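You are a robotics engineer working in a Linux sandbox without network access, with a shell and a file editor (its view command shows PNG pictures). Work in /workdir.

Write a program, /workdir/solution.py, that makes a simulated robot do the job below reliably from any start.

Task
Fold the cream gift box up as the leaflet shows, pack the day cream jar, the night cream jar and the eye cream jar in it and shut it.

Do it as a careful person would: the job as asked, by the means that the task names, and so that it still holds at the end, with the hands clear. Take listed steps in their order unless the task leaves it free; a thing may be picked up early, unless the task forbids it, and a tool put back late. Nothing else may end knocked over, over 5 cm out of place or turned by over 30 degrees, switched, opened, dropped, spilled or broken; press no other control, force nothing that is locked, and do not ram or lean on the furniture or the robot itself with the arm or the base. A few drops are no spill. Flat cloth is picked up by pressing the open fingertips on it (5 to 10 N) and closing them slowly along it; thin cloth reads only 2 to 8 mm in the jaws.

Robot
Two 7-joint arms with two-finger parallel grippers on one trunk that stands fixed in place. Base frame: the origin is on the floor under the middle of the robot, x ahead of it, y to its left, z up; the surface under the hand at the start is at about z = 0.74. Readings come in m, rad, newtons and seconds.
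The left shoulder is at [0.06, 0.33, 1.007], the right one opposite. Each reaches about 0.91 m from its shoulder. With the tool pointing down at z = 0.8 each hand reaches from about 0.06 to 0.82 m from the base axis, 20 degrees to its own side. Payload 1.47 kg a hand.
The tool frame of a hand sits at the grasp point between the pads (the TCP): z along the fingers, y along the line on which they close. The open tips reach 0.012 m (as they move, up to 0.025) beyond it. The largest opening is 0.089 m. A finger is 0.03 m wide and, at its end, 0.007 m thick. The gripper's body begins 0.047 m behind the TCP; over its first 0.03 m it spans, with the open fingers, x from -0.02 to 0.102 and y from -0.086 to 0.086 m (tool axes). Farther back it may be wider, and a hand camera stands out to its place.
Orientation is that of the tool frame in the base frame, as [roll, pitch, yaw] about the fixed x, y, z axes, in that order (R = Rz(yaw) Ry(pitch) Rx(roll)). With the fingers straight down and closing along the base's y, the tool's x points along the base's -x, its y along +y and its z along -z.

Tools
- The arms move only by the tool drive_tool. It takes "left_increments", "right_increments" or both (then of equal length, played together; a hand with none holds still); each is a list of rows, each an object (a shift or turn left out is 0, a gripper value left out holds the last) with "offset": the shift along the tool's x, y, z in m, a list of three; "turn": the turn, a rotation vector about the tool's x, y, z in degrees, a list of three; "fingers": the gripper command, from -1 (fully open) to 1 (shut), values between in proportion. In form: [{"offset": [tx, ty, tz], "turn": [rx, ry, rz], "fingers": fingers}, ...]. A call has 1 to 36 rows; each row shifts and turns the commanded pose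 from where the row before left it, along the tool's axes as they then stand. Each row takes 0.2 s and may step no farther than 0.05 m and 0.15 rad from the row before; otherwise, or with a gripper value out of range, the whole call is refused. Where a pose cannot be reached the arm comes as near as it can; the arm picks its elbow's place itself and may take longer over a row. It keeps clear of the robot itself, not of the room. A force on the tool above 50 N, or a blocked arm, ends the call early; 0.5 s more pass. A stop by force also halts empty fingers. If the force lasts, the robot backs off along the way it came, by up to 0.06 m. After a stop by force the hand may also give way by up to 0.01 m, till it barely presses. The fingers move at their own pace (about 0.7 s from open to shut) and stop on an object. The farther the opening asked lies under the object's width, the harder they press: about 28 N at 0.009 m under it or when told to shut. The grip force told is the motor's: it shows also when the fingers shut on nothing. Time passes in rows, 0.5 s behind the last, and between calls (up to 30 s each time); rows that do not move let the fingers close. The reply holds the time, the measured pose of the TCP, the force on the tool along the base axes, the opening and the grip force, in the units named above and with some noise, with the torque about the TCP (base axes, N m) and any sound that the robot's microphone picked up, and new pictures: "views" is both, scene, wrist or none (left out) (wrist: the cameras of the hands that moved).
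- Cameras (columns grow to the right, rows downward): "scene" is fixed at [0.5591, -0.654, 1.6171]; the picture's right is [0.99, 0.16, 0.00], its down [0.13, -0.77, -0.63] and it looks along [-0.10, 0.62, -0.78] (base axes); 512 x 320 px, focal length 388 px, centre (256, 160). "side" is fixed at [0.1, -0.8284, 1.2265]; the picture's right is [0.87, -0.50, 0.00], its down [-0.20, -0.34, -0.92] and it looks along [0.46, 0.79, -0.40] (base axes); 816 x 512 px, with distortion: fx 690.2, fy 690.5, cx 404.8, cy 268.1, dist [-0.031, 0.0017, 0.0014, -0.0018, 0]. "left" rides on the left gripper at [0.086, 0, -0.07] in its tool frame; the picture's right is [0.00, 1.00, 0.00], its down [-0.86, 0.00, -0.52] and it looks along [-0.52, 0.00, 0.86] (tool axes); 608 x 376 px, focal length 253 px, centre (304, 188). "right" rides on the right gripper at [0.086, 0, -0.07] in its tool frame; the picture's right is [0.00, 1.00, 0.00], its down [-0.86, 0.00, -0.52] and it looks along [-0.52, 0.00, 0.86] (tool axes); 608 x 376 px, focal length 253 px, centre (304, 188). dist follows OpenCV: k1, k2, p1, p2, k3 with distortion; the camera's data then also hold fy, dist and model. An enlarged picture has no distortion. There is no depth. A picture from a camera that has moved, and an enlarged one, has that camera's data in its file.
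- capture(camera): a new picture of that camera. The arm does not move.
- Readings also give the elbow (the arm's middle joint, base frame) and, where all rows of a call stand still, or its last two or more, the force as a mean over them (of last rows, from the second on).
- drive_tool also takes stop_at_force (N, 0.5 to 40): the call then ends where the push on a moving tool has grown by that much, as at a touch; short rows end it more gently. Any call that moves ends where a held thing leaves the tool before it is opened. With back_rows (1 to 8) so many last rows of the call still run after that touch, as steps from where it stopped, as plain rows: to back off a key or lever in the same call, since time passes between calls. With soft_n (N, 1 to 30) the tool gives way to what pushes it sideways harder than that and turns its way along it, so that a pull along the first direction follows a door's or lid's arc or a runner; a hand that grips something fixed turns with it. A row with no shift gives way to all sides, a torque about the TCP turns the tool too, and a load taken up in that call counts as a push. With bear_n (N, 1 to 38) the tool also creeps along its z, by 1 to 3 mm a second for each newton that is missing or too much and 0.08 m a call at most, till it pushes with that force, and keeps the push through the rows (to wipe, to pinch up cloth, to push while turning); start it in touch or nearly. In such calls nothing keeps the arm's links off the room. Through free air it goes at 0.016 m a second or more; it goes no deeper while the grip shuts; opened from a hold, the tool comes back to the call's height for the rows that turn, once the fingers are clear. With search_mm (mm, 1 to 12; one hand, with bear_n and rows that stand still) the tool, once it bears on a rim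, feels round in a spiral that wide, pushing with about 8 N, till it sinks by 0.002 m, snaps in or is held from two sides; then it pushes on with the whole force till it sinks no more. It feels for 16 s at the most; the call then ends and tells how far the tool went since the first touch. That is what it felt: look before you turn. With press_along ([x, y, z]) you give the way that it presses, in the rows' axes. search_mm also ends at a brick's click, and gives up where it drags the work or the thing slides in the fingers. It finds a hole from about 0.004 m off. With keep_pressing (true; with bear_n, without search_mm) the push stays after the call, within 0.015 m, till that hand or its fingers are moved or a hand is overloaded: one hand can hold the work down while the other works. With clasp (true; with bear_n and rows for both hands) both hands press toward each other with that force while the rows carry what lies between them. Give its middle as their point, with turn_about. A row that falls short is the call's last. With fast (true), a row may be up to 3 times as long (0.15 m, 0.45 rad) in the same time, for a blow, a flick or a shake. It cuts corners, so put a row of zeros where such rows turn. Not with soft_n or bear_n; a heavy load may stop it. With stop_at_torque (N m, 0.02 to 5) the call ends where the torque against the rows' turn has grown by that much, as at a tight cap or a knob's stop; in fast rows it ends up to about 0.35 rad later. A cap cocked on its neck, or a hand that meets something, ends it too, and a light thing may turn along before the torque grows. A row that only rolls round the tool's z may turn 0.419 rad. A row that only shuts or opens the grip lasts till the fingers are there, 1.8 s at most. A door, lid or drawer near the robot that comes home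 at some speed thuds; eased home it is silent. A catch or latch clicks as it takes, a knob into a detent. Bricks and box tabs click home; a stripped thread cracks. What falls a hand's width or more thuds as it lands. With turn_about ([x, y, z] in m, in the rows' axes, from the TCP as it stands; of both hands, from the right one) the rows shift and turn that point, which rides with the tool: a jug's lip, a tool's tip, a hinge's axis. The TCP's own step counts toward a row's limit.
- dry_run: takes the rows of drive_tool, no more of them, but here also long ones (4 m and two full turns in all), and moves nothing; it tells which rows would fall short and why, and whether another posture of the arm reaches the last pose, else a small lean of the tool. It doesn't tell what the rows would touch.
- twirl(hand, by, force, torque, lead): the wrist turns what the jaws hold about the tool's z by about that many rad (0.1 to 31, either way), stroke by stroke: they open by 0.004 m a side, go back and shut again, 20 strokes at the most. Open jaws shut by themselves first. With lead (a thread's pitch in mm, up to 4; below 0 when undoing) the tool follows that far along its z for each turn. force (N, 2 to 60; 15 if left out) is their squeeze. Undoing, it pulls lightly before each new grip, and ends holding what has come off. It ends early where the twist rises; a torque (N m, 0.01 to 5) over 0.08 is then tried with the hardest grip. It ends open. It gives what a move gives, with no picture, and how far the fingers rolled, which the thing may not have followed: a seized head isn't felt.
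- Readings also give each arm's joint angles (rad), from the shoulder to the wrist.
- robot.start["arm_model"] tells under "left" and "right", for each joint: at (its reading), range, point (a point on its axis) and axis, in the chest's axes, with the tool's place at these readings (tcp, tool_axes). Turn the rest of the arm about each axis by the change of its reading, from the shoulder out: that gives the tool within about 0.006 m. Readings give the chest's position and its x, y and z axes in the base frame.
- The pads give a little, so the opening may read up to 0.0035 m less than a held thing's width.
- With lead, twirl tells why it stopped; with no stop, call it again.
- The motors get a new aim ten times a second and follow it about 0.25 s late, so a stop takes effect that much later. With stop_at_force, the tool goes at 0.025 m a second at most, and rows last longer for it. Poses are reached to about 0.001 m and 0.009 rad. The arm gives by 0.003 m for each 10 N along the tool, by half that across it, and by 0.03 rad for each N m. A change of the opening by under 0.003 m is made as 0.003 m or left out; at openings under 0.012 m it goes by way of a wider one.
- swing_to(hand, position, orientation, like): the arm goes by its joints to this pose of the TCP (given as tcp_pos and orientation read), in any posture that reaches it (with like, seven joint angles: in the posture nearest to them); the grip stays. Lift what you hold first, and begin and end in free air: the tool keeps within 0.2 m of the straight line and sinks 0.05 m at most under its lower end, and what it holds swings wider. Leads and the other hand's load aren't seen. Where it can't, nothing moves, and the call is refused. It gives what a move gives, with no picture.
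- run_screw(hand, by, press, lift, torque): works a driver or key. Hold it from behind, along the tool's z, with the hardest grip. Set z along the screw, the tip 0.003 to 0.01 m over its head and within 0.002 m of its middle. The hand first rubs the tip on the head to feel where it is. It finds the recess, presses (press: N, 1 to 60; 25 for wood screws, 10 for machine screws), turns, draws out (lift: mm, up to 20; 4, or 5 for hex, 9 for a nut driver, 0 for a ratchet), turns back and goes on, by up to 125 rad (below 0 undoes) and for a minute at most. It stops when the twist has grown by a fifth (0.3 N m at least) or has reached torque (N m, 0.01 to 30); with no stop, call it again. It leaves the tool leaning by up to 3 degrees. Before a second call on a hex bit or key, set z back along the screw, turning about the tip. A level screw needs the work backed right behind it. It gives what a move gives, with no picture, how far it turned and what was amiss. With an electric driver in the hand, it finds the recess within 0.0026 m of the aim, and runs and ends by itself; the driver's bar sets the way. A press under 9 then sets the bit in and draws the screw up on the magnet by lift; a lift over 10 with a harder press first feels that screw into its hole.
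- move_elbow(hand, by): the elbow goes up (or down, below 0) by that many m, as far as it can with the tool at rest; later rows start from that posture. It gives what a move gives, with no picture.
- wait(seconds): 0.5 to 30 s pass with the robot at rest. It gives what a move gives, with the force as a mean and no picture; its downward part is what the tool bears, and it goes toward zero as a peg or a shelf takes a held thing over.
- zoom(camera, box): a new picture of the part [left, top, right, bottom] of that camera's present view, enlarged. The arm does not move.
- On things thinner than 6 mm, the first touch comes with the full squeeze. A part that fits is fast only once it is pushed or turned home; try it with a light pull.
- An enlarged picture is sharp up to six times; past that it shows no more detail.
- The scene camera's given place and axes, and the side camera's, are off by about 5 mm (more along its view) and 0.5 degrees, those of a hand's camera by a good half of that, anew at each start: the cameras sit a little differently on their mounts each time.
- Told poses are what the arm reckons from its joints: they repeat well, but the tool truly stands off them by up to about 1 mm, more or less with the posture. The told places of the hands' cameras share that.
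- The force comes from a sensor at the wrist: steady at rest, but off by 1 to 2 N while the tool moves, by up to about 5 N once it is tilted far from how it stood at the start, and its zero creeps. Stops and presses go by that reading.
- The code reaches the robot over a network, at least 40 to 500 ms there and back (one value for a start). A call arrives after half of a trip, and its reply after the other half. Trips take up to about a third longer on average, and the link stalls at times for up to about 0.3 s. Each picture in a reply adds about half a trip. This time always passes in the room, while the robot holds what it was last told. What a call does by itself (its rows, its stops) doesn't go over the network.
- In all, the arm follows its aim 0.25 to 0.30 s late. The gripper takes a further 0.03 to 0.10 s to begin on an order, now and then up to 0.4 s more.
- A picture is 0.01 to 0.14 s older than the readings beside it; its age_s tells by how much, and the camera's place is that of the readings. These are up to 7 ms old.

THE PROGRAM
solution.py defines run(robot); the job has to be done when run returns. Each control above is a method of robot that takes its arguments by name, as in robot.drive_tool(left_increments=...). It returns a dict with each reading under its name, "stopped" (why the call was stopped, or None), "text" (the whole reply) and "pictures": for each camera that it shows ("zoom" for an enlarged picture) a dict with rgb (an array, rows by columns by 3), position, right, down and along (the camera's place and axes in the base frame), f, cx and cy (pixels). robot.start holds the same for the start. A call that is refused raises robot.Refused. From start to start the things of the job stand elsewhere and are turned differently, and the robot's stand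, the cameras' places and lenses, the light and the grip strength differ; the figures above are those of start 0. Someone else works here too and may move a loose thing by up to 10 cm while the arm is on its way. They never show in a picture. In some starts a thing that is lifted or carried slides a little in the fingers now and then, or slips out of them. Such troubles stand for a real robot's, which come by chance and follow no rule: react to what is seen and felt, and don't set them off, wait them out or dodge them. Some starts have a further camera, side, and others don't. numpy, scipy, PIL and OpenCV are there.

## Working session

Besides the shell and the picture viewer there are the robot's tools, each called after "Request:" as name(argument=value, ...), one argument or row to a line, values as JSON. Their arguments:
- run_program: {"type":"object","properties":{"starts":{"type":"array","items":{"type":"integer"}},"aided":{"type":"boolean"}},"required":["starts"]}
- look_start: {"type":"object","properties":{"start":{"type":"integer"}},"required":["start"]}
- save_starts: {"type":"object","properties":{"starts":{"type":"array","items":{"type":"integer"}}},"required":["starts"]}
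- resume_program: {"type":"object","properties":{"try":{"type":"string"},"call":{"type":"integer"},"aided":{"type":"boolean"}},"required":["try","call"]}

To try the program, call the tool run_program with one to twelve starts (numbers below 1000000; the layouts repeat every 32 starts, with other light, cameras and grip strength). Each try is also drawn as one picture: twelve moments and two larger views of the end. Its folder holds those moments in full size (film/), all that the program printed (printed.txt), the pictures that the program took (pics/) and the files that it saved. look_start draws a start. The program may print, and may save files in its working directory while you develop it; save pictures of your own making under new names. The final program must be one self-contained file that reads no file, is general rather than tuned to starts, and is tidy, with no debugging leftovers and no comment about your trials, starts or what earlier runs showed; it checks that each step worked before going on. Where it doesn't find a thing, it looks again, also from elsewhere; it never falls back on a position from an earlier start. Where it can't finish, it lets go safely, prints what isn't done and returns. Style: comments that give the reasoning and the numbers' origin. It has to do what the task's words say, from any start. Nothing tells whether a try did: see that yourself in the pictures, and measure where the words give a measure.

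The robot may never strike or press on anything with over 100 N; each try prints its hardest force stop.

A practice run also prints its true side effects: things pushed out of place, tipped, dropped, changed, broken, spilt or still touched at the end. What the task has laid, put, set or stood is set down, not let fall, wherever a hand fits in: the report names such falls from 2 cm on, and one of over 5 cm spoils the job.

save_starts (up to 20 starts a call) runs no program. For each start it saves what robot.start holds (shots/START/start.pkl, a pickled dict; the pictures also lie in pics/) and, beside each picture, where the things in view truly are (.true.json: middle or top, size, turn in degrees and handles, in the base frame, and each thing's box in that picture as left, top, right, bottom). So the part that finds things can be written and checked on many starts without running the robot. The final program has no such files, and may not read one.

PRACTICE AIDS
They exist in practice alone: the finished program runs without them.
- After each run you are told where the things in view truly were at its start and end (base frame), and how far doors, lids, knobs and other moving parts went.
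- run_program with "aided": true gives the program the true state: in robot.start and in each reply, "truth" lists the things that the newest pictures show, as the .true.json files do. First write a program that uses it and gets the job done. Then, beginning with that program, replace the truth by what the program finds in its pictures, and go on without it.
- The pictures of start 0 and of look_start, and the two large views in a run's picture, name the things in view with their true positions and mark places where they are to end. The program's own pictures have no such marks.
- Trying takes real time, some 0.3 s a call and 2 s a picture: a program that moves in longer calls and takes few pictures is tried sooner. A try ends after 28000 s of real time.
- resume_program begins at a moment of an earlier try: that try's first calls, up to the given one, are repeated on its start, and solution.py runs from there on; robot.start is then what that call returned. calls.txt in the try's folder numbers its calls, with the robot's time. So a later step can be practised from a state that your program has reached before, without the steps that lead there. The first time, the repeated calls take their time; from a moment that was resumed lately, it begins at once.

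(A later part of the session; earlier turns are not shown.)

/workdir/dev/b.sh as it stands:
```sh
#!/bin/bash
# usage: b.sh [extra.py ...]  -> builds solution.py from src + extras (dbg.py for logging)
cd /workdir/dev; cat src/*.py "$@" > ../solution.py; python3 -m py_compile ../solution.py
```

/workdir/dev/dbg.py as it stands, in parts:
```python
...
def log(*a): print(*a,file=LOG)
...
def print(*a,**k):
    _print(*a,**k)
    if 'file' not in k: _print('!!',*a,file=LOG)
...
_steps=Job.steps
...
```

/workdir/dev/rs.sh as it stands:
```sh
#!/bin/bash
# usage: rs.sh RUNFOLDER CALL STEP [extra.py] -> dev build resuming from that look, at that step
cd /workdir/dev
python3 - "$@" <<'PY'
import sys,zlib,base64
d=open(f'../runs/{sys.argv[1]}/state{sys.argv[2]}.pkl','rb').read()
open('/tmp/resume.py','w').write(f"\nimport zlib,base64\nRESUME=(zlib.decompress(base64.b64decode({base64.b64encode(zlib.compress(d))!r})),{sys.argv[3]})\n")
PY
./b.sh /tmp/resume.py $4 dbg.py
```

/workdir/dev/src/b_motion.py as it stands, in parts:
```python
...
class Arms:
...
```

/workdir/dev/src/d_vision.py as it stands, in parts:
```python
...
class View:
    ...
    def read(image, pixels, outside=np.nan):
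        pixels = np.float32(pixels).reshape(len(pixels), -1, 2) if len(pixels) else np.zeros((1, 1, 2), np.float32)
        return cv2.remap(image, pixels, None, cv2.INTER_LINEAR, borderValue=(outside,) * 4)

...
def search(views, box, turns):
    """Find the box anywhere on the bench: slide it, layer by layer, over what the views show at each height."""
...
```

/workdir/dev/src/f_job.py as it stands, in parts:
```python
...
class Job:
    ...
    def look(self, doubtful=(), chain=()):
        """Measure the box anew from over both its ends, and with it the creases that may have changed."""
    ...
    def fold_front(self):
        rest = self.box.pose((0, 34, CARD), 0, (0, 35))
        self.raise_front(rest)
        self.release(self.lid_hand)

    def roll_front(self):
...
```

Request:
run_program(
  starts=[25,30,31,42],
  aided=true,
)

```text
start 25: the program ran to its end; ended at 940 s after 473 calls; force stops 0; side effects: none; picture: runs/047_start25/film.png
truly, at the start (base frame, m): cream gift box middle [0.488, -0.055, 0.741], turned 83.0 degrees; day cream jar middle [0.475, 0.239, 0.752], turned -129.0 degrees; cream gift box inside top [0.487, -0.055, 0.743], turned 83.0 degrees; night cream jar middle [0.5, -0.335, 0.752], turned 142.0 degrees; eye cream jar middle [0.433, -0.224, 0.752], turned -2.0 degrees; cream gift box right back ear middle [0.425, 0.067, 0.741], turned to 0.0 degrees (shut 90.0, open 0.0); cream gift box right side middle [0.502, 0.057, 0.741], turned to 0.0 degrees (shut 90.0, open 0.0); cream gift box right lid wing middle [0.349, 0.066, 0.741], turned to 0.0 degrees (shut 90.0, open 0.0); cream gift box right front ear middle [0.582, 0.047, 0.741], turned to -0.0 degrees (shut 90.0, open 0.0); cream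 gift box back wall middle [0.411, -0.045, 0.741], turned to -0.0 degrees (shut 90.0, open 0.0); cream gift box lid middle [0.338, -0.036, 0.741], turned to -0.0 degrees (shut 90.0, open 0.0); cream gift box front wall middle [0.566, -0.065, 0.741], turned to -0.0 degrees (shut 90.0, open 0.0); cream gift box left side middle [0.474, -0.167, 0.741], turned to 0.0 degrees (shut 90.0, open 0.0); cream gift box left back ear middle [0.397, -0.157, 0.741], turned to 0.0 degrees (shut 90.0, open 0.0); cream gift box wall top middle [0.591, -0.068, 0.741], turned to -0.0 degrees (shut 90.0, open 0.0); cream gift box lid flap middle [0.27, -0.028, 0.741], turned to -0.0 degrees (shut 90.0, open 0.0)
truly, at the end (base frame, m): cream gift box middle [0.483, -0.042, 0.741], turned -2.0 degrees; day cream jar middle [0.43, -0.04, 0.755], turned -131.0 degrees; cream gift box inside top [0.483, -0.04, 0.743], turned -2.0 degrees; night cream jar middle [0.484, -0.041, 0.755], turned 140.0 degrees; eye cream jar middle [0.537, -0.042, 0.755], turned -4.0 degrees; cream gift box wall top middle [0.482, -0.095, 0.785], turned to 82.8 degrees (shut 90.0, open 0.0); cream gift box front wall middle [0.481, -0.099, 0.763], turned to 89.3 degrees (shut 90.0, open 0.0); cream gift box inner wall middle [0.482, -0.092, 0.764], turned to 96.2 degrees (shut 90.0, open 0.0); cream gift box right front ear middle [0.546, -0.097, 0.763], turned to 89.5 degrees (shut 90.0, open 0.0); cream gift box lid flap middle [0.482, -0.087, 0.765], turned to 85.5 degrees (shut 90.0, open 0.0); cream gift box lid middle [0.483, -0.035, 0.783], turned to 94.0 degrees (shut 90.0, open 0.0); cream gift box back wall middle [0.484, 0.016, 0.763], turned to 87.1 degrees (shut 90.0, open 0.0); cream gift box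 left front ear middle [0.417, -0.094, 0.763], turned to 89.5 degrees (shut 90.0, open 0.0); cream gift box right back ear middle [0.552, 0.01, 0.763], turned to 89.3 degrees (shut 90.0, open 0.0); cream gift box right lid wing middle [0.57, -0.039, 0.768], turned to 90.6 degrees (shut 90.0, open 0.0); cream gift box right side middle [0.575, -0.044, 0.763], turned to 89.3 degrees (shut 90.0, open 0.0)
truly, parts that move: cream gift box right back ear turns from 90 (shut) to 0 (open) degrees: 0 at the start, -10.4 to 170 on the way, 89.3 at the end; cream gift box right side turns from 90 (shut) to 0 (open) degrees: 0 at the start, -0.1 to 139.3 on the way, 89.3 at the end; cream gift box right lid wing turns from 90 (shut) to 0 (open) degrees: 0 at the start, 0 to 152.6 on the way, 90.6 at the end; cream gift box right front ear turns from 90 (shut) to 0 (open) degrees: -0 at the start, -10.4 to 168.9 on the way, 89.5 at the end; cream gift box back wall turns from 90 (shut) to 0 (open) degrees: -0 at the start, -0.1 to 90.6 on the way, 87.1 at the end; cream gift box lid turns from 90 (shut) to 0 (open) degrees: -0 at the start, -0.2 to 94 on the way, 94 at the end; cream gift box front wall turns from 90 (shut) to 0 (open) degrees: -0 at the start, -0 to 90.5 on the way, 89.3 at the end; cream gift box left side turns from 90 (shut) to 0 (open) degrees: 0 at the start, -0.1 to 142.5 on the way, 89.3 at the end
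The box is folded, packed and shut.

start 30: the program ran to its end; ended at 909 s after 482 calls; force stops 0; side effects: none; picture: runs/047_start30/film.png
truly, at the start (base frame, m): cream gift box middle [0.473, 0.088, 0.741], turned -58.0 degrees; day cream jar middle [0.45, 0.287, 0.752], turned 18.0 degrees; cream gift box inside top [0.475, 0.088, 0.743], turned -58.0 degrees; night cream jar middle [0.502, -0.211, 0.752], turned -122.0 degrees; eye cream jar middle [0.463, -0.123, 0.752], turned 33.0 degrees; cream gift box right front ear middle [0.464, -0.051, 0.741], turned to -0.0 degrees (shut 90.0, open 0.0); cream gift box left lid wing middle [0.551, 0.255, 0.741], turned to 0.0 degrees (shut 90.0, open 0.0); cream gift box left back ear middle [0.48, 0.224, 0.741], turned to 0.0 degrees (shut 90.0, open 0.0); cream gift box right side middle [0.533, -0.009, 0.741], turned to 0.0 degrees (shut 90.0, open 0.0); cream gift box inner wall middle [0.365, 0.021, 0.741], turned to -0.0 degrees (shut 90.0, open 0.0); cream gift box wall top middle [0.386, 0.033, 0.741], turned to -0.0 degrees (shut 90.0, open 0.0); cream gift box front wall middle [0.407, 0.047, 0.741], turned to -0.0 degrees (shut 90.0, open 0.0); cream gift box lid middle [0.602, 0.167, 0.741], turned to -0.0 degrees (shut 90.0, open 0.0); cream gift box lid flap middle [0.661, 0.203, 0.741], turned to 0.0 degrees (shut 90.0, open 0.0); cream gift box left side middle [0.414, 0.184, 0.741], turned to 0.0 degrees (shut 90.0, open 0.0); cream gift box back wall middle [0.54, 0.129, 0.741], turned to -0.0 degrees (shut 90.0, open 0.0)
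truly, at the end (base frame, m): cream gift box middle [0.525, -0.041, 0.741], turned -1.0 degrees; day cream jar middle [0.474, -0.039, 0.755], turned 18.0 degrees; cream gift box inside top [0.525, -0.04, 0.743], turned -1.0 degrees; night cream jar middle [0.524, -0.043, 0.755], turned -122.0 degrees; eye cream jar middle [0.576, -0.042, 0.755], turned 32.0 degrees; cream gift box wall top middle [0.525, -0.095, 0.785], turned to 82.9 degrees (shut 90.0, open 0.0); cream gift box front wall middle [0.524, -0.098, 0.763], turned to 89.3 degrees (shut 90.0, open 0.0); cream gift box inner wall middle [0.525, -0.091, 0.764], turned to 96.1 degrees (shut 90.0, open 0.0); cream gift box lid flap middle [0.525, -0.086, 0.766], turned to 85.7 degrees (shut 90.0, open 0.0); cream gift box right front ear middle [0.589, -0.096, 0.763], turned to 89.5 degrees (shut 90.0, open 0.0); cream gift box lid middle [0.525, -0.034, 0.784], turned to 93.8 degrees (shut 90.0, open 0.0); cream gift box back wall middle [0.526, 0.016, 0.763], turned to 87.1 degrees (shut 90.0, open 0.0); cream gift box left front ear middle [0.46, -0.094, 0.763], turned to 89.5 degrees (shut 90.0, open 0.0); cream gift box right back ear middle [0.594, 0.011, 0.763], turned to 89.3 degrees (shut 90.0, open 0.0); cream gift box right lid wing middle [0.612, -0.038, 0.768], turned to 91.0 degrees (shut 90.0, open 0.0); cream gift box right side middle [0.617, -0.043, 0.763], turned to 89.3 degrees (shut 90.0, open 0.0)
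truly, parts that move: cream gift box right front ear turns from 90 (shut) to 0 (open) degrees: -0 at the start, -10.7 to 167.7 on the way, 89.5 at the end; cream gift box left lid wing turns from 90 (shut) to 0 (open) degrees: 0 at the start, 0 to 152.3 on the way, 90.5 at the end; cream gift box left back ear turns from 90 (shut) to 0 (open) degrees: 0 at the start, -20.2 to 170.1 on the way, 89.3 at the end; cream gift box right side turns from 90 (shut) to 0 (open) degrees: 0 at the start, 0 to 139.5 on the way, 89.3 at the end; cream gift box inner wall turns from 90 (shut) to 0 (open) degrees: -0 at the start, -1.4 to 108.9 on the way, 96.1 at the end; cream gift box wall top turns from 90 (shut) to 0 (open) degrees: -0 at the start, -0 to 96.9 on the way, 82.9 at the end; cream gift box front wall turns from 90 (shut) to 0 (open) degrees: -0 at the start, -0 to 90.6 on the way, 89.3 at the end; cream gift box lid turns from 90 (shut) to 0 (open) degrees: -0 at the start, -0.3 to 93.8 on the way, 93.8 at the end
The box is folded, packed and shut.

start 31: the program ran to its end; ended at 644 s after 338 calls; force stops 1, the hardest at 50 N; side effects: none; picture: runs/047_start31/film.png
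truly, at the start (base frame, m): cream gift box middle [0.446, 0.06, 0.741], turned 66.0 degrees; day cream jar middle [0.646, 0.346, 0.752], turned -16.0 degrees; cream gift box inside top [0.445, 0.061, 0.743], turned 66.0 degrees; night cream jar middle [0.4, -0.149, 0.752], turned 114.0 degrees; eye cream jar middle [0.543, -0.247, 0.752], turned -129.0 degrees; cream gift box left front ear middle [0.474, -0.075, 0.741], turned to -0.0 degrees (shut 90.0, open 0.0); cream gift box left side middle [0.401, -0.043, 0.741], turned to 0.0 degrees (shut 90.0, open 0.0); cream gift box wall top middle [0.541, 0.019, 0.741], turned to -0.0 degrees (shut 90.0, open 0.0); cream gift box inner wall middle [0.563, 0.009, 0.741], turned to -0.0 degrees (shut 90.0, open 0.0); cream gift box front wall middle [0.518, 0.029, 0.741], turned to -0.0 degrees (shut 90.0, open 0.0); cream gift box left back ear middle [0.33, -0.012, 0.741], turned to 0.0 degrees (shut 90.0, open 0.0); cream gift box right back ear middle [0.42, 0.195, 0.741], turned to 0.0 degrees (shut 90.0, open 0.0); cream gift box right lid wing middle [0.346, 0.216, 0.741], turned to 0.0 degrees (shut 90.0, open 0.0); cream gift box right side middle [0.492, 0.164, 0.741], turned to 0.0 degrees (shut 90.0, open 0.0); cream gift box back wall middle [0.375, 0.092, 0.741], turned to -0.0 degrees (shut 90.0, open 0.0); cream gift box right front ear middle [0.565, 0.132, 0.741], turned to -0.0 degrees (shut 90.0, open 0.0)
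truly, at the end (base frame, m): cream gift box middle [0.474, -0.145, 0.741], turned 0.0 degrees; day cream jar middle [0.646, 0.346, 0.752], turned -16.0 degrees; cream gift box inside top [0.474, -0.143, 0.743], turned 0.0 degrees; night cream jar middle [0.328, -0.23, 0.752], turned 114.0 degrees; eye cream jar middle [0.553, -0.261, 0.752], turned -129.0 degrees; cream gift box inner wall middle [0.474, -0.221, 0.788], turned to 68.1 degrees (shut 90.0, open 0.0); cream gift box lid flap middle [0.475, 0.071, 0.778], turned to 0.5 degrees (shut 90.0, open 0.0); cream gift box wall top middle [0.474, -0.236, 0.772], turned to 33.1 degrees (shut 90.0, open 0.0); cream gift box left front ear middle [0.407, -0.198, 0.766], turned to 87.9 degrees (shut 90.0, open 0.0); cream gift box left side middle [0.38, -0.144, 0.763], turned to 82.3 degrees (shut 90.0, open 0.0); cream gift box front wall middle [0.474, -0.218, 0.755], turned to 38.3 degrees (shut 90.0, open 0.0); cream gift box left back ear middle [0.404, -0.089, 0.766], turned to 85.1 degrees (shut 90.0, open 0.0); cream gift box right front ear middle [0.542, -0.199, 0.767], turned to 87.6 degrees (shut 90.0, open 0.0); cream gift box right back ear middle [0.546, -0.09, 0.766], turned to 85.6 degrees (shut 90.0, open 0.0); cream gift box right side middle [0.569, -0.145, 0.763], turned to 80.9 degrees (shut 90.0, open 0.0); cream gift box lid middle [0.475, 0.004, 0.763], turned to -0.8 degrees (shut 90.0, open 0.0)
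truly, parts that move: cream gift box left front ear turns from 90 (shut) to 0 (open) degrees: -0 at the start, -19.1 to 170.6 on the way, 87.9 at the end; cream gift box left side turns from 90 (shut) to 0 (open) degrees: 0 at the start, -0.1 to 142.7 on the way, 82.3 at the end; cream gift box wall top turns from 90 (shut) to 0 (open) degrees: -0 at the start, -0 to 76.1 on the way, 33.1 at the end; cream gift box inner wall turns from 90 (shut) to 0 (open) degrees: -0 at the start, -1.3 to 129.3 on the way, 68.1 at the end; cream gift box front wall turns from 90 (shut) to 0 (open) degrees: -0 at the start, -0 to 91.4 on the way, 38.3 at the end; cream gift box left back ear turns from 90 (shut) to 0 (open) degrees: 0 at the start, -19.1 to 168.3 on the way, 85.1 at the end; cream gift box right back ear turns from 90 (shut) to 0 (open) degrees: 0 at the start, -11.9 to 170.1 on the way, 85.6 at the end; cream gift box right lid wing turns from 90 (shut) to 0 (open) degrees: 0 at the start, 0 to 0 on the way, 0 at the end
Starting this step anew: stopped in row 6 (left hand): the force on the tool passed its limit at 50 N (the readings are from after the stop); the commanded pose is now the measured one
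Stopped, because the box isn't to be seen in the shape it should have. Not done: roll the front wall over the ears; seat its tabs; fold up the back wall; fold the far lid wing; fold the near lid wing; fold the lid flap; set the tray down; pack the three jars; tuck the lid in; press it home.

start 42: the program ran to its end; ended at 951 s after 484 calls; force stops 0; side effects: none; picture: runs/047_start42/film.png
truly, at the start (base frame, m): cream gift box middle [0.468, 0.014, 0.741], turned 96.0 degrees; day cream jar middle [0.596, 0.217, 0.752], turned -9.0 degrees; cream gift box inside top [0.466, 0.013, 0.743], turned 96.0 degrees; night cream jar middle [0.662, -0.208, 0.752], turned 103.0 degrees; eye cream jar middle [0.389, -0.161, 0.752], turned 87.0 degrees; cream gift box right front ear middle [0.537, 0.134, 0.741], turned to -0.0 degrees (shut 90.0, open 0.0); cream gift box right side middle [0.457, 0.126, 0.741], turned to 0.0 degrees (shut 90.0, open 0.0); cream gift box right back ear middle [0.38, 0.118, 0.741], turned to 0.0 degrees (shut 90.0, open 0.0); cream gift box left side middle [0.479, -0.099, 0.741], turned to 0.0 degrees (shut 90.0, open 0.0); cream gift box left front ear middle [0.559, -0.091, 0.741], turned to -0.0 degrees (shut 90.0, open 0.0); cream gift box front wall middle [0.546, 0.021, 0.741], turned to -0.0 degrees (shut 90.0, open 0.0); cream gift box left back ear middle [0.402, -0.106, 0.741], turned to 0.0 degrees (shut 90.0, open 0.0); cream gift box wall top middle [0.571, 0.024, 0.741], turned to -0.0 degrees (shut 90.0, open 0.0); cream gift box inner wall middle [0.595, 0.026, 0.741], turned to -0.0 degrees (shut 90.0, open 0.0); cream gift box right lid wing middle [0.305, 0.1, 0.741], turned to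 0.0 degrees (shut 90.0, open 0.0); cream gift box back wall middle [0.39, 0.006, 0.741], turned to -0.0 degrees (shut 90.0, open 0.0)
truly, at the end (base frame, m): cream gift box middle [0.491, 0.041, 0.741], turned -179.0 degrees; day cream jar middle [0.44, 0.038, 0.755], turned -8.0 degrees; cream gift box inside top [0.491, 0.039, 0.743], turned -179.0 degrees; night cream jar middle [0.488, 0.04, 0.755], turned 59.0 degrees; eye cream jar middle [0.543, 0.04, 0.755], turned 82.0 degrees; cream gift box wall top middle [0.49, 0.094, 0.785], turned to 81.0 degrees (shut 90.0, open 0.0); cream gift box front wall middle [0.49, 0.097, 0.763], turned to 89.4 degrees (shut 90.0, open 0.0); cream gift box inner wall middle [0.49, 0.09, 0.764], turned to 98.0 degrees (shut 90.0, open 0.0); cream gift box lid flap middle [0.491, 0.086, 0.766], turned to 85.9 degrees (shut 90.0, open 0.0); cream gift box left front ear middle [0.555, 0.095, 0.763], turned to 89.5 degrees (shut 90.0, open 0.0); cream gift box lid middle [0.491, 0.033, 0.784], turned to 93.6 degrees (shut 90.0, open 0.0); cream gift box back wall middle [0.492, -0.017, 0.763], turned to 87.1 degrees (shut 90.0, open 0.0); cream gift box right front ear middle [0.426, 0.093, 0.763], turned to 89.5 degrees (shut 90.0, open 0.0); cream gift box left back ear middle [0.56, -0.012, 0.763], turned to 89.3 degrees (shut 90.0, open 0.0); cream gift box left lid wing middle [0.578, 0.037, 0.768], turned to 90.8 degrees (shut 90.0, open 0.0); cream gift box left side middle [0.583, 0.042, 0.763], turned to 89.3 degrees (shut 90.0, open 0.0)
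truly, parts that move: cream gift box right front ear turns from 90 (shut) to 0 (open) degrees: -0 at the start, -20.7 to 169.6 on the way, 89.5 at the end; cream gift box right side turns from 90 (shut) to 0 (open) degrees: 0 at the start, -0.1 to 143.3 on the way, 89.3 at the end; cream gift box right back ear turns from 90 (shut) to 0 (open) degrees: 0 at the start, -20.7 to 166.8 on the way, 89.3 at the end; cream gift box left side turns from 90 (shut) to 0 (open) degrees: 0 at the start, -0.2 to 139.3 on the way, 89.3 at the end; cream gift box left front ear turns from 90 (shut) to 0 (open) degrees: -0 at the start, -10.3 to 170.6 on the way, 89.5 at the end; cream gift box front wall turns from 90 (shut) to 0 (open) degrees: -0 at the start, -0 to 90.5 on the way, 89.4 at the end; cream gift box left back ear turns from 90 (shut) to 0 (open) degrees: 0 at the start, -10.2 to 172 on the way, 89.3 at the end; cream gift box wall top turns from 90 (shut) to 0 (open) degrees: -0 at the start, -0 to 91.6 on the way, 81 at the end
The box is folded, packed and shut.
```

```bash
cd /workdir/dev; python3 sumlog.py 047 | grep -v start31 | cut -c1-500; cut -c1-220 ../runs/047_start31/log.txt; grep -h swing ../runs/047_start42/joints.txt | head -4
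```

```text
047_start25 looks {1: 2, 14: 3} minagree (0.97, 16) off 1.1 -0.9 2.1 0.5 -0.4 0.2 end ['[482.3 -41.5] 88.6'] | edge 0.304 | click@8 | shut?176.088.5,0.96929 | shut?182.094.5,0.95658
047_start30 looks {1: 2, 14: 3} minagree (0.89, 4) off 0.5 -1.8 2.1 0.2 -0.5 0.1 end ['[525.  -41.9] 89.1'] | edge 0.304 | click@8 | shut?177.590.0,0.94886 | shut?182.595.0,0.95687
047_start42 looks {1: 2, 14: 3} minagree (0.97, 3) off -0.6 -0.6 2.4 -0.8 0.5 0.8 end ['[492.7  41. ] -89.1'] | edge 0.254 | click@8 | shut?174.086.5,0.95782 | shut?181.093.5,0.97703
== 0 find the blank and the jars
[13] t=19 survey at [446.8  61.1] 156.4 err [ 0.8 -0.3] -0.0
  edge 0.2549999999999999 place [460. -40.] side 1 {'day': array([-1.4, -0.3]), 'night': array([1., 1.]), 'eye': array([1.5, 1.3])}
== 1 lay the blank square
  [23] picked eye w=41.8 head 0.0 [2.2 2.2]
  [24] moved eye cream jar [0.543, -0.248, 0.752] [0.553, -0.261, 0.771] -129.0 0
  [26] STOP stopped in row 5 (right hand): the force on the tool changed by as much as was asked; the commanded pose now lies on the row's line, as far along as the tool got
  [38] picked night w=41.5 head 0.0 [2.4 0.5]
  [39] moved night cream jar [0.4, -0.148, 0.752] [0.328, -0.23, 0.77] 114.0 0
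  [41] STOP stopped in row 5 (right hand): the force on the tool changed by as much as was asked; the commanded pose now lies on the row's line, as far along as the tool got
[48] t=74 look at [446.   61.4] 156.5 agree 0.99 err [0.9 0.6] 0.0
  [61] moved cream gift box [0.446, 0.062, 0.742] [0.461, -0.039, 0.742] 0.0 0
[68] t=112 look at [461.  -37.4] 90.1 agree 1.00 err [-0.   1.3] 0.1
== 2 fold up the far side
  [82] off 0.4
[92] t=173 look at [461.5 -38.2] 89.7 agree 0.99 err [0.1 1.5] 0.4 fs=83(83)
== 3 fold up the near side
  [106] off -1.8
[116] t=233 look at [463.9 -38.4] 90.2 agree 0.98 err [-0.   1.3] 0.3 nfe=-8(0)
== 4 fold in the front ears
[143] t=285 look at [464.8 -38.8] 90.2 agree 1.00 err [0.7 1.5] 0.1 fs=80(79) ffe=88(104) nfe=88(90)
== 5 fold in the back ears
[170] t=338 look at [464.3 -39.5] 90.1 agree 1.00 err [0.3 1.2] 0.1 fbe=87(90) nbe=86(86)
== 6 fold up the front wall
  [184] off 3.0
[195] t=384 look at [465.6 -39.6] 90.2 agree 0.96 err [0.9 1.4] 0.7 front=30(41) rim=36(18)
== 7 roll the front wall over the ears
  [212] force right [-13.5 -15.8  36.8]
  [218] STOP stopped in row 3 (right hand): the held thing left the tool; the commanded pose is now the measured one
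[226] t=448 look at [465.9 -38.9] 90.1 agree 0.97 err [0.3 1.3] 0.2 front=52(50) rim=48(66) inner=60(42) fs=84(89) ffe=86(90)
  [240] STOP stopped in row 5 (right hand): the held thing left the tool; the commanded pose is now the measured one
[253] t=494 look at [466.1 -39.6] 89.9 agree 0.96 err [0.  1.1] 0.0 rim=48(62) inner=63(52)
[280] t=538 look at [466.7 -40.3] 89.8 agree 0.94 err [0.3 1. ] 0.3 inner=64(48)
[306] t=585 look at [466.4 -41.2] 89.8 agree 0.96 err [0.  1.1] 0.2 inner=65(52)
  [325] moved cream gift box [0.466, -0.048, 0.742] [0.467, -0.05, 0.784] 0.0 44
  [325] STOP stopped in row 6 (left hand): the force on the tool passed its limit at 50 N (the readings are from after the stop); the commanded pose is now the measured one
!! Starting this step anew: stopped in row 6 (left hand): the force on the tool passed its limit at 50 N (the readings are from after the stop); the commanded pose is now the measured one
  [327] moved cream gift box [0.467, -0.045, 0.787] [0.467, -0.053, 0.827] 0.0 42
  [328] moved cream gift box [0.467, -0.053, 0.827] [0.466, -0.143, 0.877] 0.0 50
  [329] moved cream gift box [0.466, -0.143, 0.877] [0.474, -0.145, 0.741] 0.0 0
!! Stopped, because the box isn't to be seen in the shape it should have. Not done: roll the front wall over the ears; seat its tabs; fold up the back wall; fold the far lid wing; fold the near lid wing; fold the lid fla
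67 swing left [ 2.1 -0.3 -1.6  2.  -0.3  1.1  0.6] -> [ 0.4  0.  -0.   2.   0.   1.1  0.3] 2.9s
276 swing right [-0.7  0.2  1.2  1.9 -0.2  1.1  0.6] -> [ 0.4  0.1  0.   1.9 -0.   1.1  0.4] 2.4s
482 swing right [ 1.   0.1 -0.6  1.9  0.1  1.1  0.4] -> [ 0.4  0.1 -0.   1.9  0.   1.1  0.4] 1.7s
```

View /workdir/runs/047_start31/film.png

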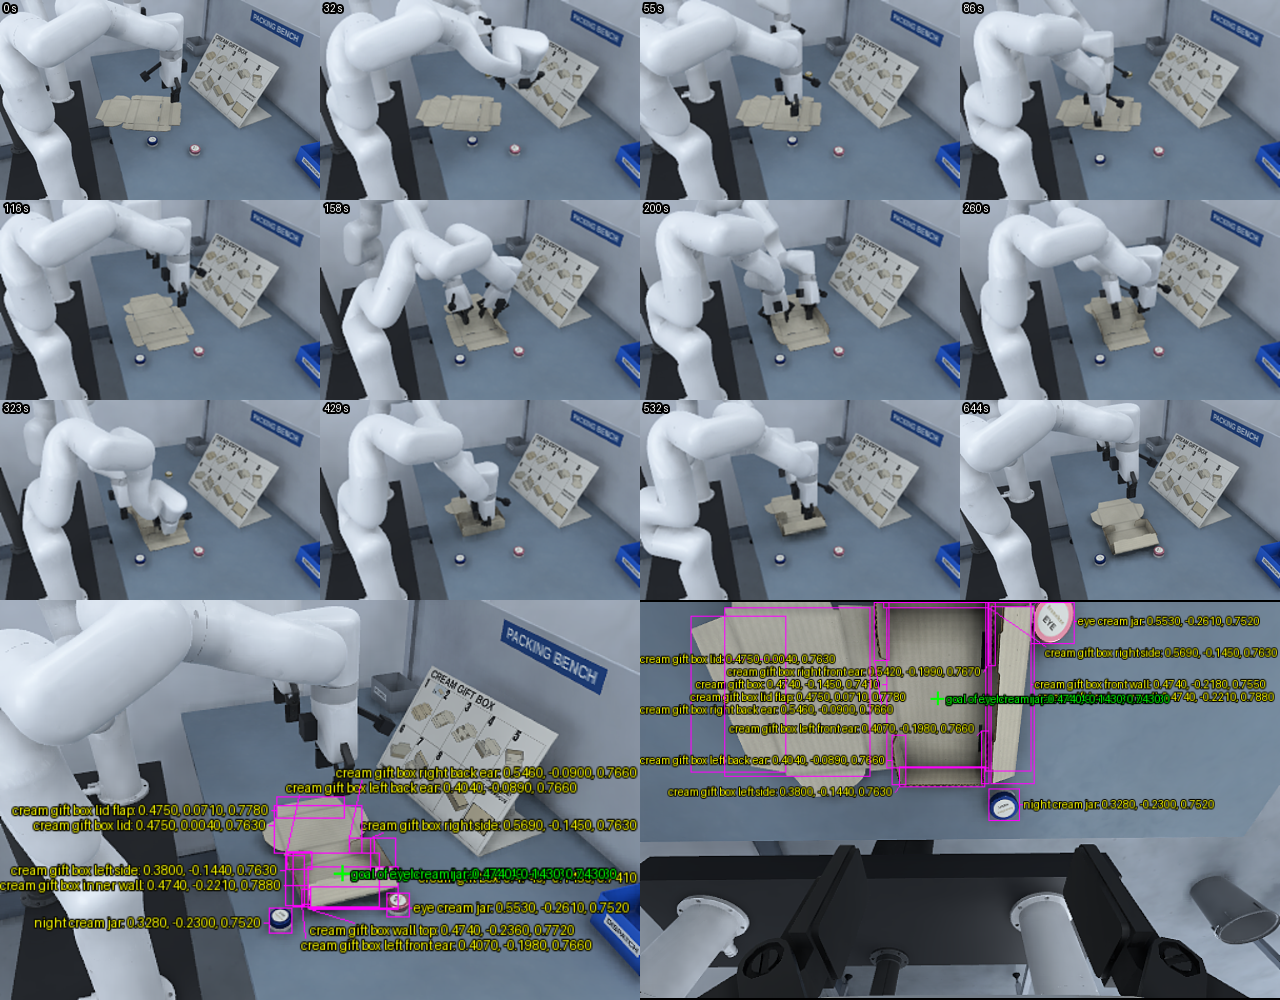

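```bash
cd /workdir/dev; cat probe_roll.py; echo ----; cat probe_roll2.py; for r in ../runs/0{30,34,36,45,46,47}_start*; do python3 - $r <<'E'
import sys,re
try: L=open(sys.argv[1]+'/log.txt').read()
except: sys.exit()
m=re.search(r'== 6(.*?)== 7(.*?)(== 8|$)',L,re.S)
if m:
    print(sys.argv[1][8:],re.findall(r'off (\S+)',m[1]),re.findall(r'at \[(\d+)',m[1]),re.findall(r'err (\[.*?\])',m[1]),re.findall(r'(?:front|rim|inner)=\S+',m[1]),'rolls',m[2].count(' look '),re.findall(r'force \w+ (\[.*?\])',m[2]),re.findall(r'(?:front|rim|inner)=-?\d+',m[2])[:3])
E
done
```

```text
PROBE=['front wall','wall top','inner wall','left side','right side','left front ear','right front ear']
_mv=Arms.move
def _split(self,ways,step=40.,turn=8.,carrying=False,**o):
    if len(ways)==1 and not o and FINE[0]:
        (h,w),=ways.items(); P=self._steps(h.aim,w,step,turn)
        for i in range(0,len(P),4): _mv(self,{h:P[i:i+4]},step,turn,carrying)
        return False
    return _mv(self,ways,step,turn,carrying,**o)
Arms.move=_split
FINE=[False]; SPLIT=True
_rf=Job.roll_front
_hold=Job.hold
def _h(self,*a,**k): _hold(self,*a,**k); FINE[0]=SPLIT
Job.hold=_h
_rel=Job.release
def _r(self,*a): FINE[0]=False; _rel(self,*a)
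Job.release=_r
def _once(self):
    _rf(self); self.look(['front'],['front','rim','inner']); raise SystemExit
def _steps1(self):
    for i in range(7): yield 'x',None
    def go():
        _rf(self); self.look(['front'],['front','rim','inner'])
    yield 'roll',go
Job.steps=_steps1
----

PROBE=['front wall','wall top','inner wall','left side','right side','left front ear','right front ear']
def _steps1(self):
    for i in range(7): yield 'x',None
    def go():
        arms,box,worker,holder=self.arms,self.box,self.front_hand,self.lid_hand
        foot=-56.5-self.slack; worker.aim.opening=35; holder.aim.opening=0; holder.unload=np.array([0,0,3.])
        arms.robot.probe(arms.reply)
        def astride(opening, z): return box.pose((0, foot - MID - 1 + max(opening, 11) / 2, z), opening=opening)
        arms.go(worker,astride(35,6))
        for opening in (26, 18, 0): arms.go(worker, *[astride(opening, 6)] * 4)
        self.box = box.bent(TRAY)
        arms.go(worker, astride(18, 6))
        arms.go(worker, astride(18, 20)); arms.go(worker, astride(40, 20), astride(40, 110))
        self.release(holder)
        self.look(['front'],['front','rim','inner'])
        for _ in range(2):
            if self.box.angle('front')>84: break
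            self.roll_front(); self.look(['front'],['front','rim','inner'])
    yield 'roll',go
Job.steps=_steps1
030_start12 ['2.4'] ['494'] ['[0.7 1.5]'] ['front=31(39)', 'rim=31(18)'] rolls 1 [] ['front=89', 'rim=78', 'inner=101']
030_start13 ['0.3'] ['498'] ['[-0.7 -1.4]'] ['front=42(41)', 'rim=15(18)'] rolls 1 [] ['front=89', 'rim=81', 'inner=98']
030_start29 ['2.8'] ['545'] ['[0.6 0.8]'] ['front=33(39)', 'rim=29(18)'] rolls 1 [] ['front=89', 'rim=78', 'inner=101']
030_start3 ['2.1'] ['546'] ['[1.3 0.4]'] ['front=40(41)', 'rim=18(18)'] rolls 1 [] ['front=89', 'rim=80', 'inner=99']
034_start37 ['1.6'] ['567'] ['[-0.3  0.2]'] ['front=42(41)', 'rim=17(18)'] rolls 1 [] ['front=90', 'rim=70', 'inner=107']
034_start41 ['3.5'] ['524'] ['[1.8 2.2]'] ['front=43(42)', 'rim=17(18)'] rolls 1 [] ['front=89', 'rim=80', 'inner=99']
034_start46 ['2.0'] ['563'] ['[-0.2  0.2]'] ['front=43(43)', 'rim=17(18)'] rolls 1 [] ['front=89', 'rim=81', 'inner=98']
034_start50 ['2.6'] ['569'] ['[0.2 0.7]'] ['front=31(40)', 'rim=34(18)'] rolls 1 [] ['front=89', 'rim=78', 'inner=101']
034_start58 ['3.2'] ['522'] ['[0.3 1.2]'] ['front=29(41)', 'rim=36(18)', 'inner=2(0)'] rolls 2 [] ['front=48', 'rim=54', 'inner=3']
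034_start64 ['2.1'] ['523'] ['[-0.4 -0.4]'] ['front=42(42)', 'rim=18(18)'] rolls 1 [] ['front=89', 'rim=79', 'inner=100']
036_start1 ['2.1'] ['490', '519', '520'] ['[ 1.3 -0.2]', '[1.1 0.3]', '[1.2 0.3]'] ['front=41(42)', 'rim=19(18)'] rolls 1 [] ['front=89', 'rim=80', 'inner=99']
036_start2 ['2.4'] ['485', '515', '516'] ['[0.1 0.4]', '[0.  0.4]', '[0.3 0.3]'] ['front=42(42)', 'rim=19(18)'] rolls 6 [] ['front=49', 'rim=57', 'inner=42']
036_start4 ['2.3'] ['474', '505', '506'] ['[0.2 0.4]', '[0.3 1.1]', '[-0.   0.6]'] ['front=42(42)', 'rim=17(18)'] rolls 1 [] ['front=89', 'rim=80', 'inner=99']
036_start7 ['3.5'] ['489', '520', '521'] ['[-0.8  0.2]', '[-0.9  0.8]', '[-0.8  1.3]'] ['front=43(42)', 'rim=17(18)'] rolls 1 [] ['front=89', 'rim=81', 'inner=98']
045_start11 ['2.5'] ['525'] ['[0.6 0.9]'] ['front=31(40)', 'rim=33(18)'] rolls 1 [] ['front=90', 'rim=77', 'inner=102']
045_start16 ['0.6'] ['522'] ['[-0.1 -0.6]'] ['front=41(41)', 'rim=17(18)'] rolls 1 [] ['front=89', 'rim=80', 'inner=98']
045_start17 ['2.7'] ['521'] ['[-0.1  0.9]'] ['front=42(42)', 'rim=17(18)'] rolls 1 [] ['front=89', 'rim=81', 'inner=98']
046_start10 ['3.0'] ['488'] ['[-0.8  1.2]'] ['front=43(42)', 'rim=15(18)'] rolls 1 [] ['front=89', 'rim=80', 'inner=98']
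046_start19 ['2.7'] ['523'] ['[-0.9  0.6]'] ['front=44(43)', 'rim=16(18)'] rolls 1 [] ['front=89', 'rim=81', 'inner=98']
046_start20 ['2.1'] ['522'] ['[-0.   0.7]'] ['front=42(42)', 'rim=17(18)'] rolls 1 [] ['front=89', 'rim=79', 'inner=100']
046_start21 ['2.9'] ['523'] ['[-0.2  1.3]'] ['front=32(41)', 'rim=33(18)'] rolls 2 [] ['front=51', 'rim=55', 'inner=42']
046_start22 ['1.7'] ['522'] ['[-0.6 -0.1]'] ['front=41(42)', 'rim=19(18)'] rolls 1 [] ['front=89', 'rim=80', 'inner=98']
046_start24 ['2.0'] ['526'] ['[1.4 0. ]'] ['front=30(41)', 'rim=36(18)'] rolls 2 [] ['front=46', 'rim=61', 'front=89']
047_start25 ['2.1'] ['480'] ['[-0.7  1. ]'] ['front=43(43)', 'rim=18(18)', 'inner=2(0)'] rolls 1 [] ['front=89', 'rim=80', 'inner=99']
047_start30 ['2.1'] ['522'] ['[-0.   0.3]'] ['front=32(39)', 'rim=32(18)'] rolls 1 [] ['front=90', 'rim=78', 'inner=101']
047_start31 ['3.0'] ['465'] ['[0.9 1.4]'] ['front=30(41)', 'rim=36(18)'] rolls 4 ['[-13.5 -15.8  36.8]'] ['front=52', 'rim=48', 'inner=60']
047_start42 ['2.4'] ['490'] ['[ 2.2 -0.1]'] ['front=30(40)', 'rim=35(18)'] rolls 1 [] ['front=90', 'rim=75', 'inner=104']
```

```bash
cd /workdir/dev; cat > pr.py <<'E'

PROBE=['front wall','wall top','inner wall','left side','right side']
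_mv=Arms.move
CH=3
def _split(self,ways,step=40.,turn=8.,carrying=False,**o):
    if len(ways)==1 and not o and FINE[0]:
        (h,w),=ways.items(); P=self._steps(h.aim,w,step,turn)
        for i in range(0,len(P),CH): _mv(self,{h:P[i:i+CH]},step,turn,carrying)
        return False
    return _mv(self,ways,step,turn,carrying,**o)
Arms.move=_split
FINE=[False]; SPLIT=True
_hold=Job.hold
def _h(self,*a,**k): _hold(self,*a,**k); FINE[0]=SPLIT
Job.hold=_h
_rel=Job.release
def _r(self,*a): FINE[0]=False; _rel(self,*a)
Job.release=_r
def _steps1(self):
    for i in range(6): yield 'x',None
    def front(): self.fold_front(); self.look(['front'])
    yield 'front',front
    def go(): self.roll_front(); self.look(['front'],['front','rim','inner'])
    yield 'roll',go
Job.steps=_steps1
E
cat > pl.sh <<'E'
#!/bin/bash
# compact probe log: pl.sh RUNFOLDER HAND(l|r)
python3 - "$@" <<'P'
import sys,re
h=sys.argv[2]
for l in open(f'/workdir/runs/{sys.argv[1]}/log.txt'):
    if ' p[' in l:
        m=re.search(r'\| '+h+r' \[(.*?)\] F\[(.*?)\] w(\d+)',l)
        if m:
            p=[float(x) for x in m[1].split()]; F=[float(x) for x in m[2].split()]; b=re.search(r'box \[(.*?)\]',l)
            print(re.search(r'p\[(\d+)',l)[1],*re.findall(r'(\w+=-?\d+)',l.split('|')[0]),f'b{float(b[1].split()[1]):.0f}' if b else '',f'@{p[1]:.0f},{p[2]:.0f} F{F[1]:.0f},{F[2]:.0f} w{m[3]}')
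    else: print(l.strip()[:170])
P
E
chmod +x pl.sh; ./rs.sh 047_start31 170 6 pr.py
```

```text
(no output)
```

Request:
resume_program(
  try="047_start31",
  call=168,
  aided=true,
)

```text
start 31: the program ran to its end; ended at 511 s after 189 calls; force stops 0; side effects: none; picture: runs/048_start31/film.png
truly, at the start (base frame, m): cream gift box middle [0.446, 0.06, 0.741], turned 66.0 degrees; day cream jar middle [0.646, 0.346, 0.752], turned -16.0 degrees; cream gift box inside top [0.445, 0.061, 0.743], turned 66.0 degrees; night cream jar middle [0.4, -0.149, 0.752], turned 114.0 degrees; eye cream jar middle [0.543, -0.247, 0.752], turned -129.0 degrees; cream gift box left front ear middle [0.474, -0.075, 0.741], turned to -0.0 degrees (shut 90.0, open 0.0); cream gift box left side middle [0.401, -0.043, 0.741], turned to 0.0 degrees (shut 90.0, open 0.0); cream gift box wall top middle [0.541, 0.019, 0.741], turned to -0.0 degrees (shut 90.0, open 0.0); cream gift box inner wall middle [0.563, 0.009, 0.741], turned to -0.0 degrees (shut 90.0, open 0.0); cream gift box front wall middle [0.518, 0.029, 0.741], turned to -0.0 degrees (shut 90.0, open 0.0); cream gift box left back ear middle [0.33, -0.012, 0.741], turned to 0.0 degrees (shut 90.0, open 0.0); cream gift box right back ear middle [0.42, 0.195, 0.741], turned to 0.0 degrees (shut 90.0, open 0.0); cream gift box right lid wing middle [0.346, 0.216, 0.741], turned to 0.0 degrees (shut 90.0, open 0.0); cream gift box right side middle [0.492, 0.164, 0.741], turned to 0.0 degrees (shut 90.0, open 0.0); cream gift box back wall middle [0.375, 0.092, 0.741], turned to -0.0 degrees (shut 90.0, open 0.0); cream gift box right front ear middle [0.565, 0.132, 0.741], turned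 to -0.0 degrees (shut 90.0, open 0.0)
truly, at the end (base frame, m): cream gift box middle [0.464, -0.041, 0.741], turned 0.0 degrees; day cream jar middle [0.646, 0.346, 0.752], turned -16.0 degrees; cream gift box inside top [0.464, -0.04, 0.743], turned 0.0 degrees; night cream jar middle [0.328, -0.23, 0.752], turned 114.0 degrees; eye cream jar middle [0.553, -0.261, 0.752], turned -129.0 degrees; cream gift box inner wall middle [0.464, -0.121, 0.8], turned to 9.1 degrees (shut 90.0, open 0.0); cream gift box wall top middle [0.464, -0.127, 0.777], turned to 48.2 degrees (shut 90.0, open 0.0); cream gift box right front ear middle [0.531, -0.097, 0.766], turned to 85.8 degrees (shut 90.0, open 0.0); cream gift box front wall middle [0.464, -0.113, 0.757], turned to 47.4 degrees (shut 90.0, open 0.0); cream gift box lid middle [0.464, 0.11, 0.742], turned to -0.1 degrees (shut 90.0, open 0.0); cream gift box left front ear middle [0.398, -0.096, 0.765], turned to 87.8 degrees (shut 90.0, open 0.0); cream gift box lid flap middle [0.464, 0.178, 0.742], turned to -0.0 degrees (shut 90.0, open 0.0); cream gift box right back ear middle [0.534, 0.013, 0.765], turned to 86.8 degrees (shut 90.0, open 0.0); cream gift box right lid wing middle [0.567, 0.112, 0.742], turned to 0.0 degrees (shut 90.0, open 0.0); cream gift box back wall middle [0.464, 0.037, 0.742], turned to 0.0 degrees (shut 90.0, open 0.0); cream gift box right side middle [0.558, -0.042, 0.763], turned to 83.9 degrees (shut 90.0, open 0.0)
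truly, parts that move: cream gift box left front ear turns from 90 (shut) to 0 (open) degrees: -0 at the start, -19.1 to 170.6 on the way, 87.8 at the end; cream gift box left side turns from 90 (shut) to 0 (open) degrees: 0 at the start, -0.1 to 142.7 on the way, 85.4 at the end; cream gift box wall top turns from 90 (shut) to 0 (open) degrees: -0 at the start, -0 to 88.3 on the way, 48.2 at the end; cream gift box inner wall turns from 90 (shut) to 0 (open) degrees: -0 at the start, -2.5 to 20.3 on the way, 9.1 at the end; cream gift box front wall turns from 90 (shut) to 0 (open) degrees: -0 at the start, -0 to 92.2 on the way, 47.4 at the end; cream gift box left back ear turns from 90 (shut) to 0 (open) degrees: 0 at the start, -19.1 to 168.3 on the way, 86.2 at the end; cream gift box right back ear turns from 90 (shut) to 0 (open) degrees: 0 at the start, -11.9 to 170.1 on the way, 86.8 at the end; cream gift box right lid wing turns from 90 (shut) to 0 (open) degrees: 0 at the start, 0 to 0 on the way, 0 at the end
The box is folded, packed and shut. Its tabs weren't heard to click home.
```

```bash
cd /workdir/dev; ./pl.sh 048_start31 r | sed 's/ ls=[0-9]*//; s/ rs=[0-9]*//; s/fw=//; s/ wt=/\//; s/ iw=/\//'
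```

```text
== 6 front
174 0/-0/-0 b-2 @-122,110 F-0,0 w60
178 0/-0/-0 b-2 @-123,110 F-1,-0 w60
179 0/-0/-0 b-2 @-123,110 F-1,-0 w60
180 0/-0/-0 b-2 @-122,17 F-0,0 w60
181 0/-0/-0 b-2 @-123,6 F-0,0 w60
182 0/-0/-0 b-2 @-122,3 F-0,4 w60
183 -0/-0/-0 b-2 @-119,3 F-8,4 w62
184 -0/-0/-0 b-2 @-118,3 F-13,4 w62
185 -0/-0/-0 b-2 @-118,3 F-14,4 w62
186 2/6/6 b-2 @-116,15 F-13,2 w62
[186] off 3.0
187 4/13/13 b-2 @-110,28 F-14,4 w62
188 1/35/16 b-0 @-101,39 F-9,4 w62
189 1/48/16 b-0 @-90,47 F-5,3 w61
190 1/20/2 b-0 @-84,49 F-1,0 w60
191 1/20/2 b-0 @-110,42 F-0,0 w60
192 1/20/2 b-2 @-137,37 F-0,0 w60
193 1/20/2 b-2 @-145,38 F-1,0 w50
194 1/20/2 b-2 @-148,29 F-1,1 w44
195 1/20/2 b-2 @-145,20 F-1,1 w44
196 1/20/2 b-2 @-124,19 F-1,1 w44
197 5/25/5 b-2 @-113,32 F-1,0 w44
198 14/33/7 b-2 @-103,51 F-3,-1 w44
199 30/36/8 b-2 @-89,68 F-3,0 w44
200 37/50/13 b-2 @-71,74 F-5,3 w44
201 45/66/13 b-2 @-54,74 F-5,3 w44
202 61/69/12 b-2 @-37,75 F-4,3 w44
203 66/69/12 b-2 @-32,75 F-3,4 w44
204 38/42/5 b-2 @-77,71 F-2,1 w44
205 32/37/4 b-2 @-117,83 F-1,0 w44
206 32/37/4 b-2 @-126,113 F-1,1 w44
207 31/37/4 b-0 @-126,113 F-1,1 w44
208 31/37/4 b-0 @-126,113 F-1,0 w44
[213] t=406 look at [465.2 -39.1] 90.2 agree 0.94 err [1.1 1.3] 0.4 front=31(44) rim=37(18) inner=4(0) fs=79(80) ffe=88(104) fbe=87(90) nfe=88(90)
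== 7 roll
217 31/37/4 b-1 @-149,110 F-0,1 w0
221 31/37/4 b-2 @-149,110 F-1,0 w0
222 31/37/4 b-3 @-149,110 F-1,0 w0
223 31/37/4 b-3 @-149,51 F-1,0 w0
224 31/37/4 b-3 @-129,53 F-0,0 w0
225 39/40/4 b-3 @-109,56 F-2,1 w0
226 51/43/5 b-3 @-92,63 F-2,0 w0
227 56/48/6 b-3 @-76,73 F-2,1 w0
228 31/37/4 b-3 @-63,84 F-2,0 w0
229 31/37/4 b-3 @-50,82 F-0,0 w0
230 31/37/4 b-3 @-40,77 F-1,0 w0
231 31/37/4 b-3 @-31,71 F-1,0 w0
232 31/37/4 b-3 @-28,62 F-0,0 w0
233 31/37/4 b-3 @-28,53 F-1,0 w0
234 31/37/4 b-3 @-28,46 F-0,0 w0
235 31/37/4 b-3 @-29,38 F-1,0 w0
236 31/37/4 b-3 @-31,33 F-0,0 w0
238 31/37/4 b-3 @-28,51 F-1,0 w0
239 31/37/4 b-3 @-37,76 F-0,0 w0
240 31/37/4 b-3 @-96,95 F-0,0 w0
241 31/37/4 b-3 @-120,78 F-1,1 w41
242 31/37/4 b-3 @-115,52 F-1,-0 w41
243 31/37/4 b-3 @-94,54 F-1,1 w41
244 42/45/4 b-3 @-76,54 F-5,3 w42
245 74/43/-0 b-3 @-55,58 F-6,10 w43
246 83/35/-2 b-3 @-48,59 F-5,13 w44
247 88/33/-2 b-3 @-43,55 F-4,18 w48
248 91/37/-2 b-3 @-40,51 F-2,26 w50
[249] force right [-8.6 -2.6 31.7]
249 92/44/-2 b-3 @-38,48 F-3,32 w52
250 91/54/4 b-3 @-38,38 F-0,24 w60
251 90/60/7 b-3 @-39,34 F0,21 w63
252 92/62/18 b-3 @-42,27 F-4,21 w67
253 70/80/20 b-3 @-41,10 F1,5 w42
254 60/84/20 b-3 @-46,10 F-1,6 w35
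255 60/84/20 b-3 @-46,10 F-1,6 w35
256 55/86/20 b-3 @-50,11 F0,6 w34
257 55/86/20 b-3 @-50,11 F0,6 w34
258 50/88/20 b-3 @-53,10 F-0,5 w34
259 50/88/20 b-3 @-53,10 F-0,5 w34
260 53/88/20 b-3 @-51,10 F-1,4 w34
[261] STOP stopped in row 3 (right hand): the held thing left the tool; the commanded pose is now the measured one
261 51/51/10 b-3 @-46,47 F0,-0 w33
262 48/49/10 b-3 @-46,48 F0,0 w29
263 47/48/9 b-3 @-87,110 F-0,0 w29
264 47/48/9 b-2 @-86,110 F-0,0 w29
265 47/48/9 b-2 @-86,110 F-0,0 w29
[270] t=509 look at [464.5 -40. ] 90.1 agree 0.98 err [0.7 1.4] 0.4 front=47(46) rim=48(48) inner=9(12) fs=84(89) ffe=86(90)
!! The box is folded, packed and shut. Its tabs weren't heard to click home.
```

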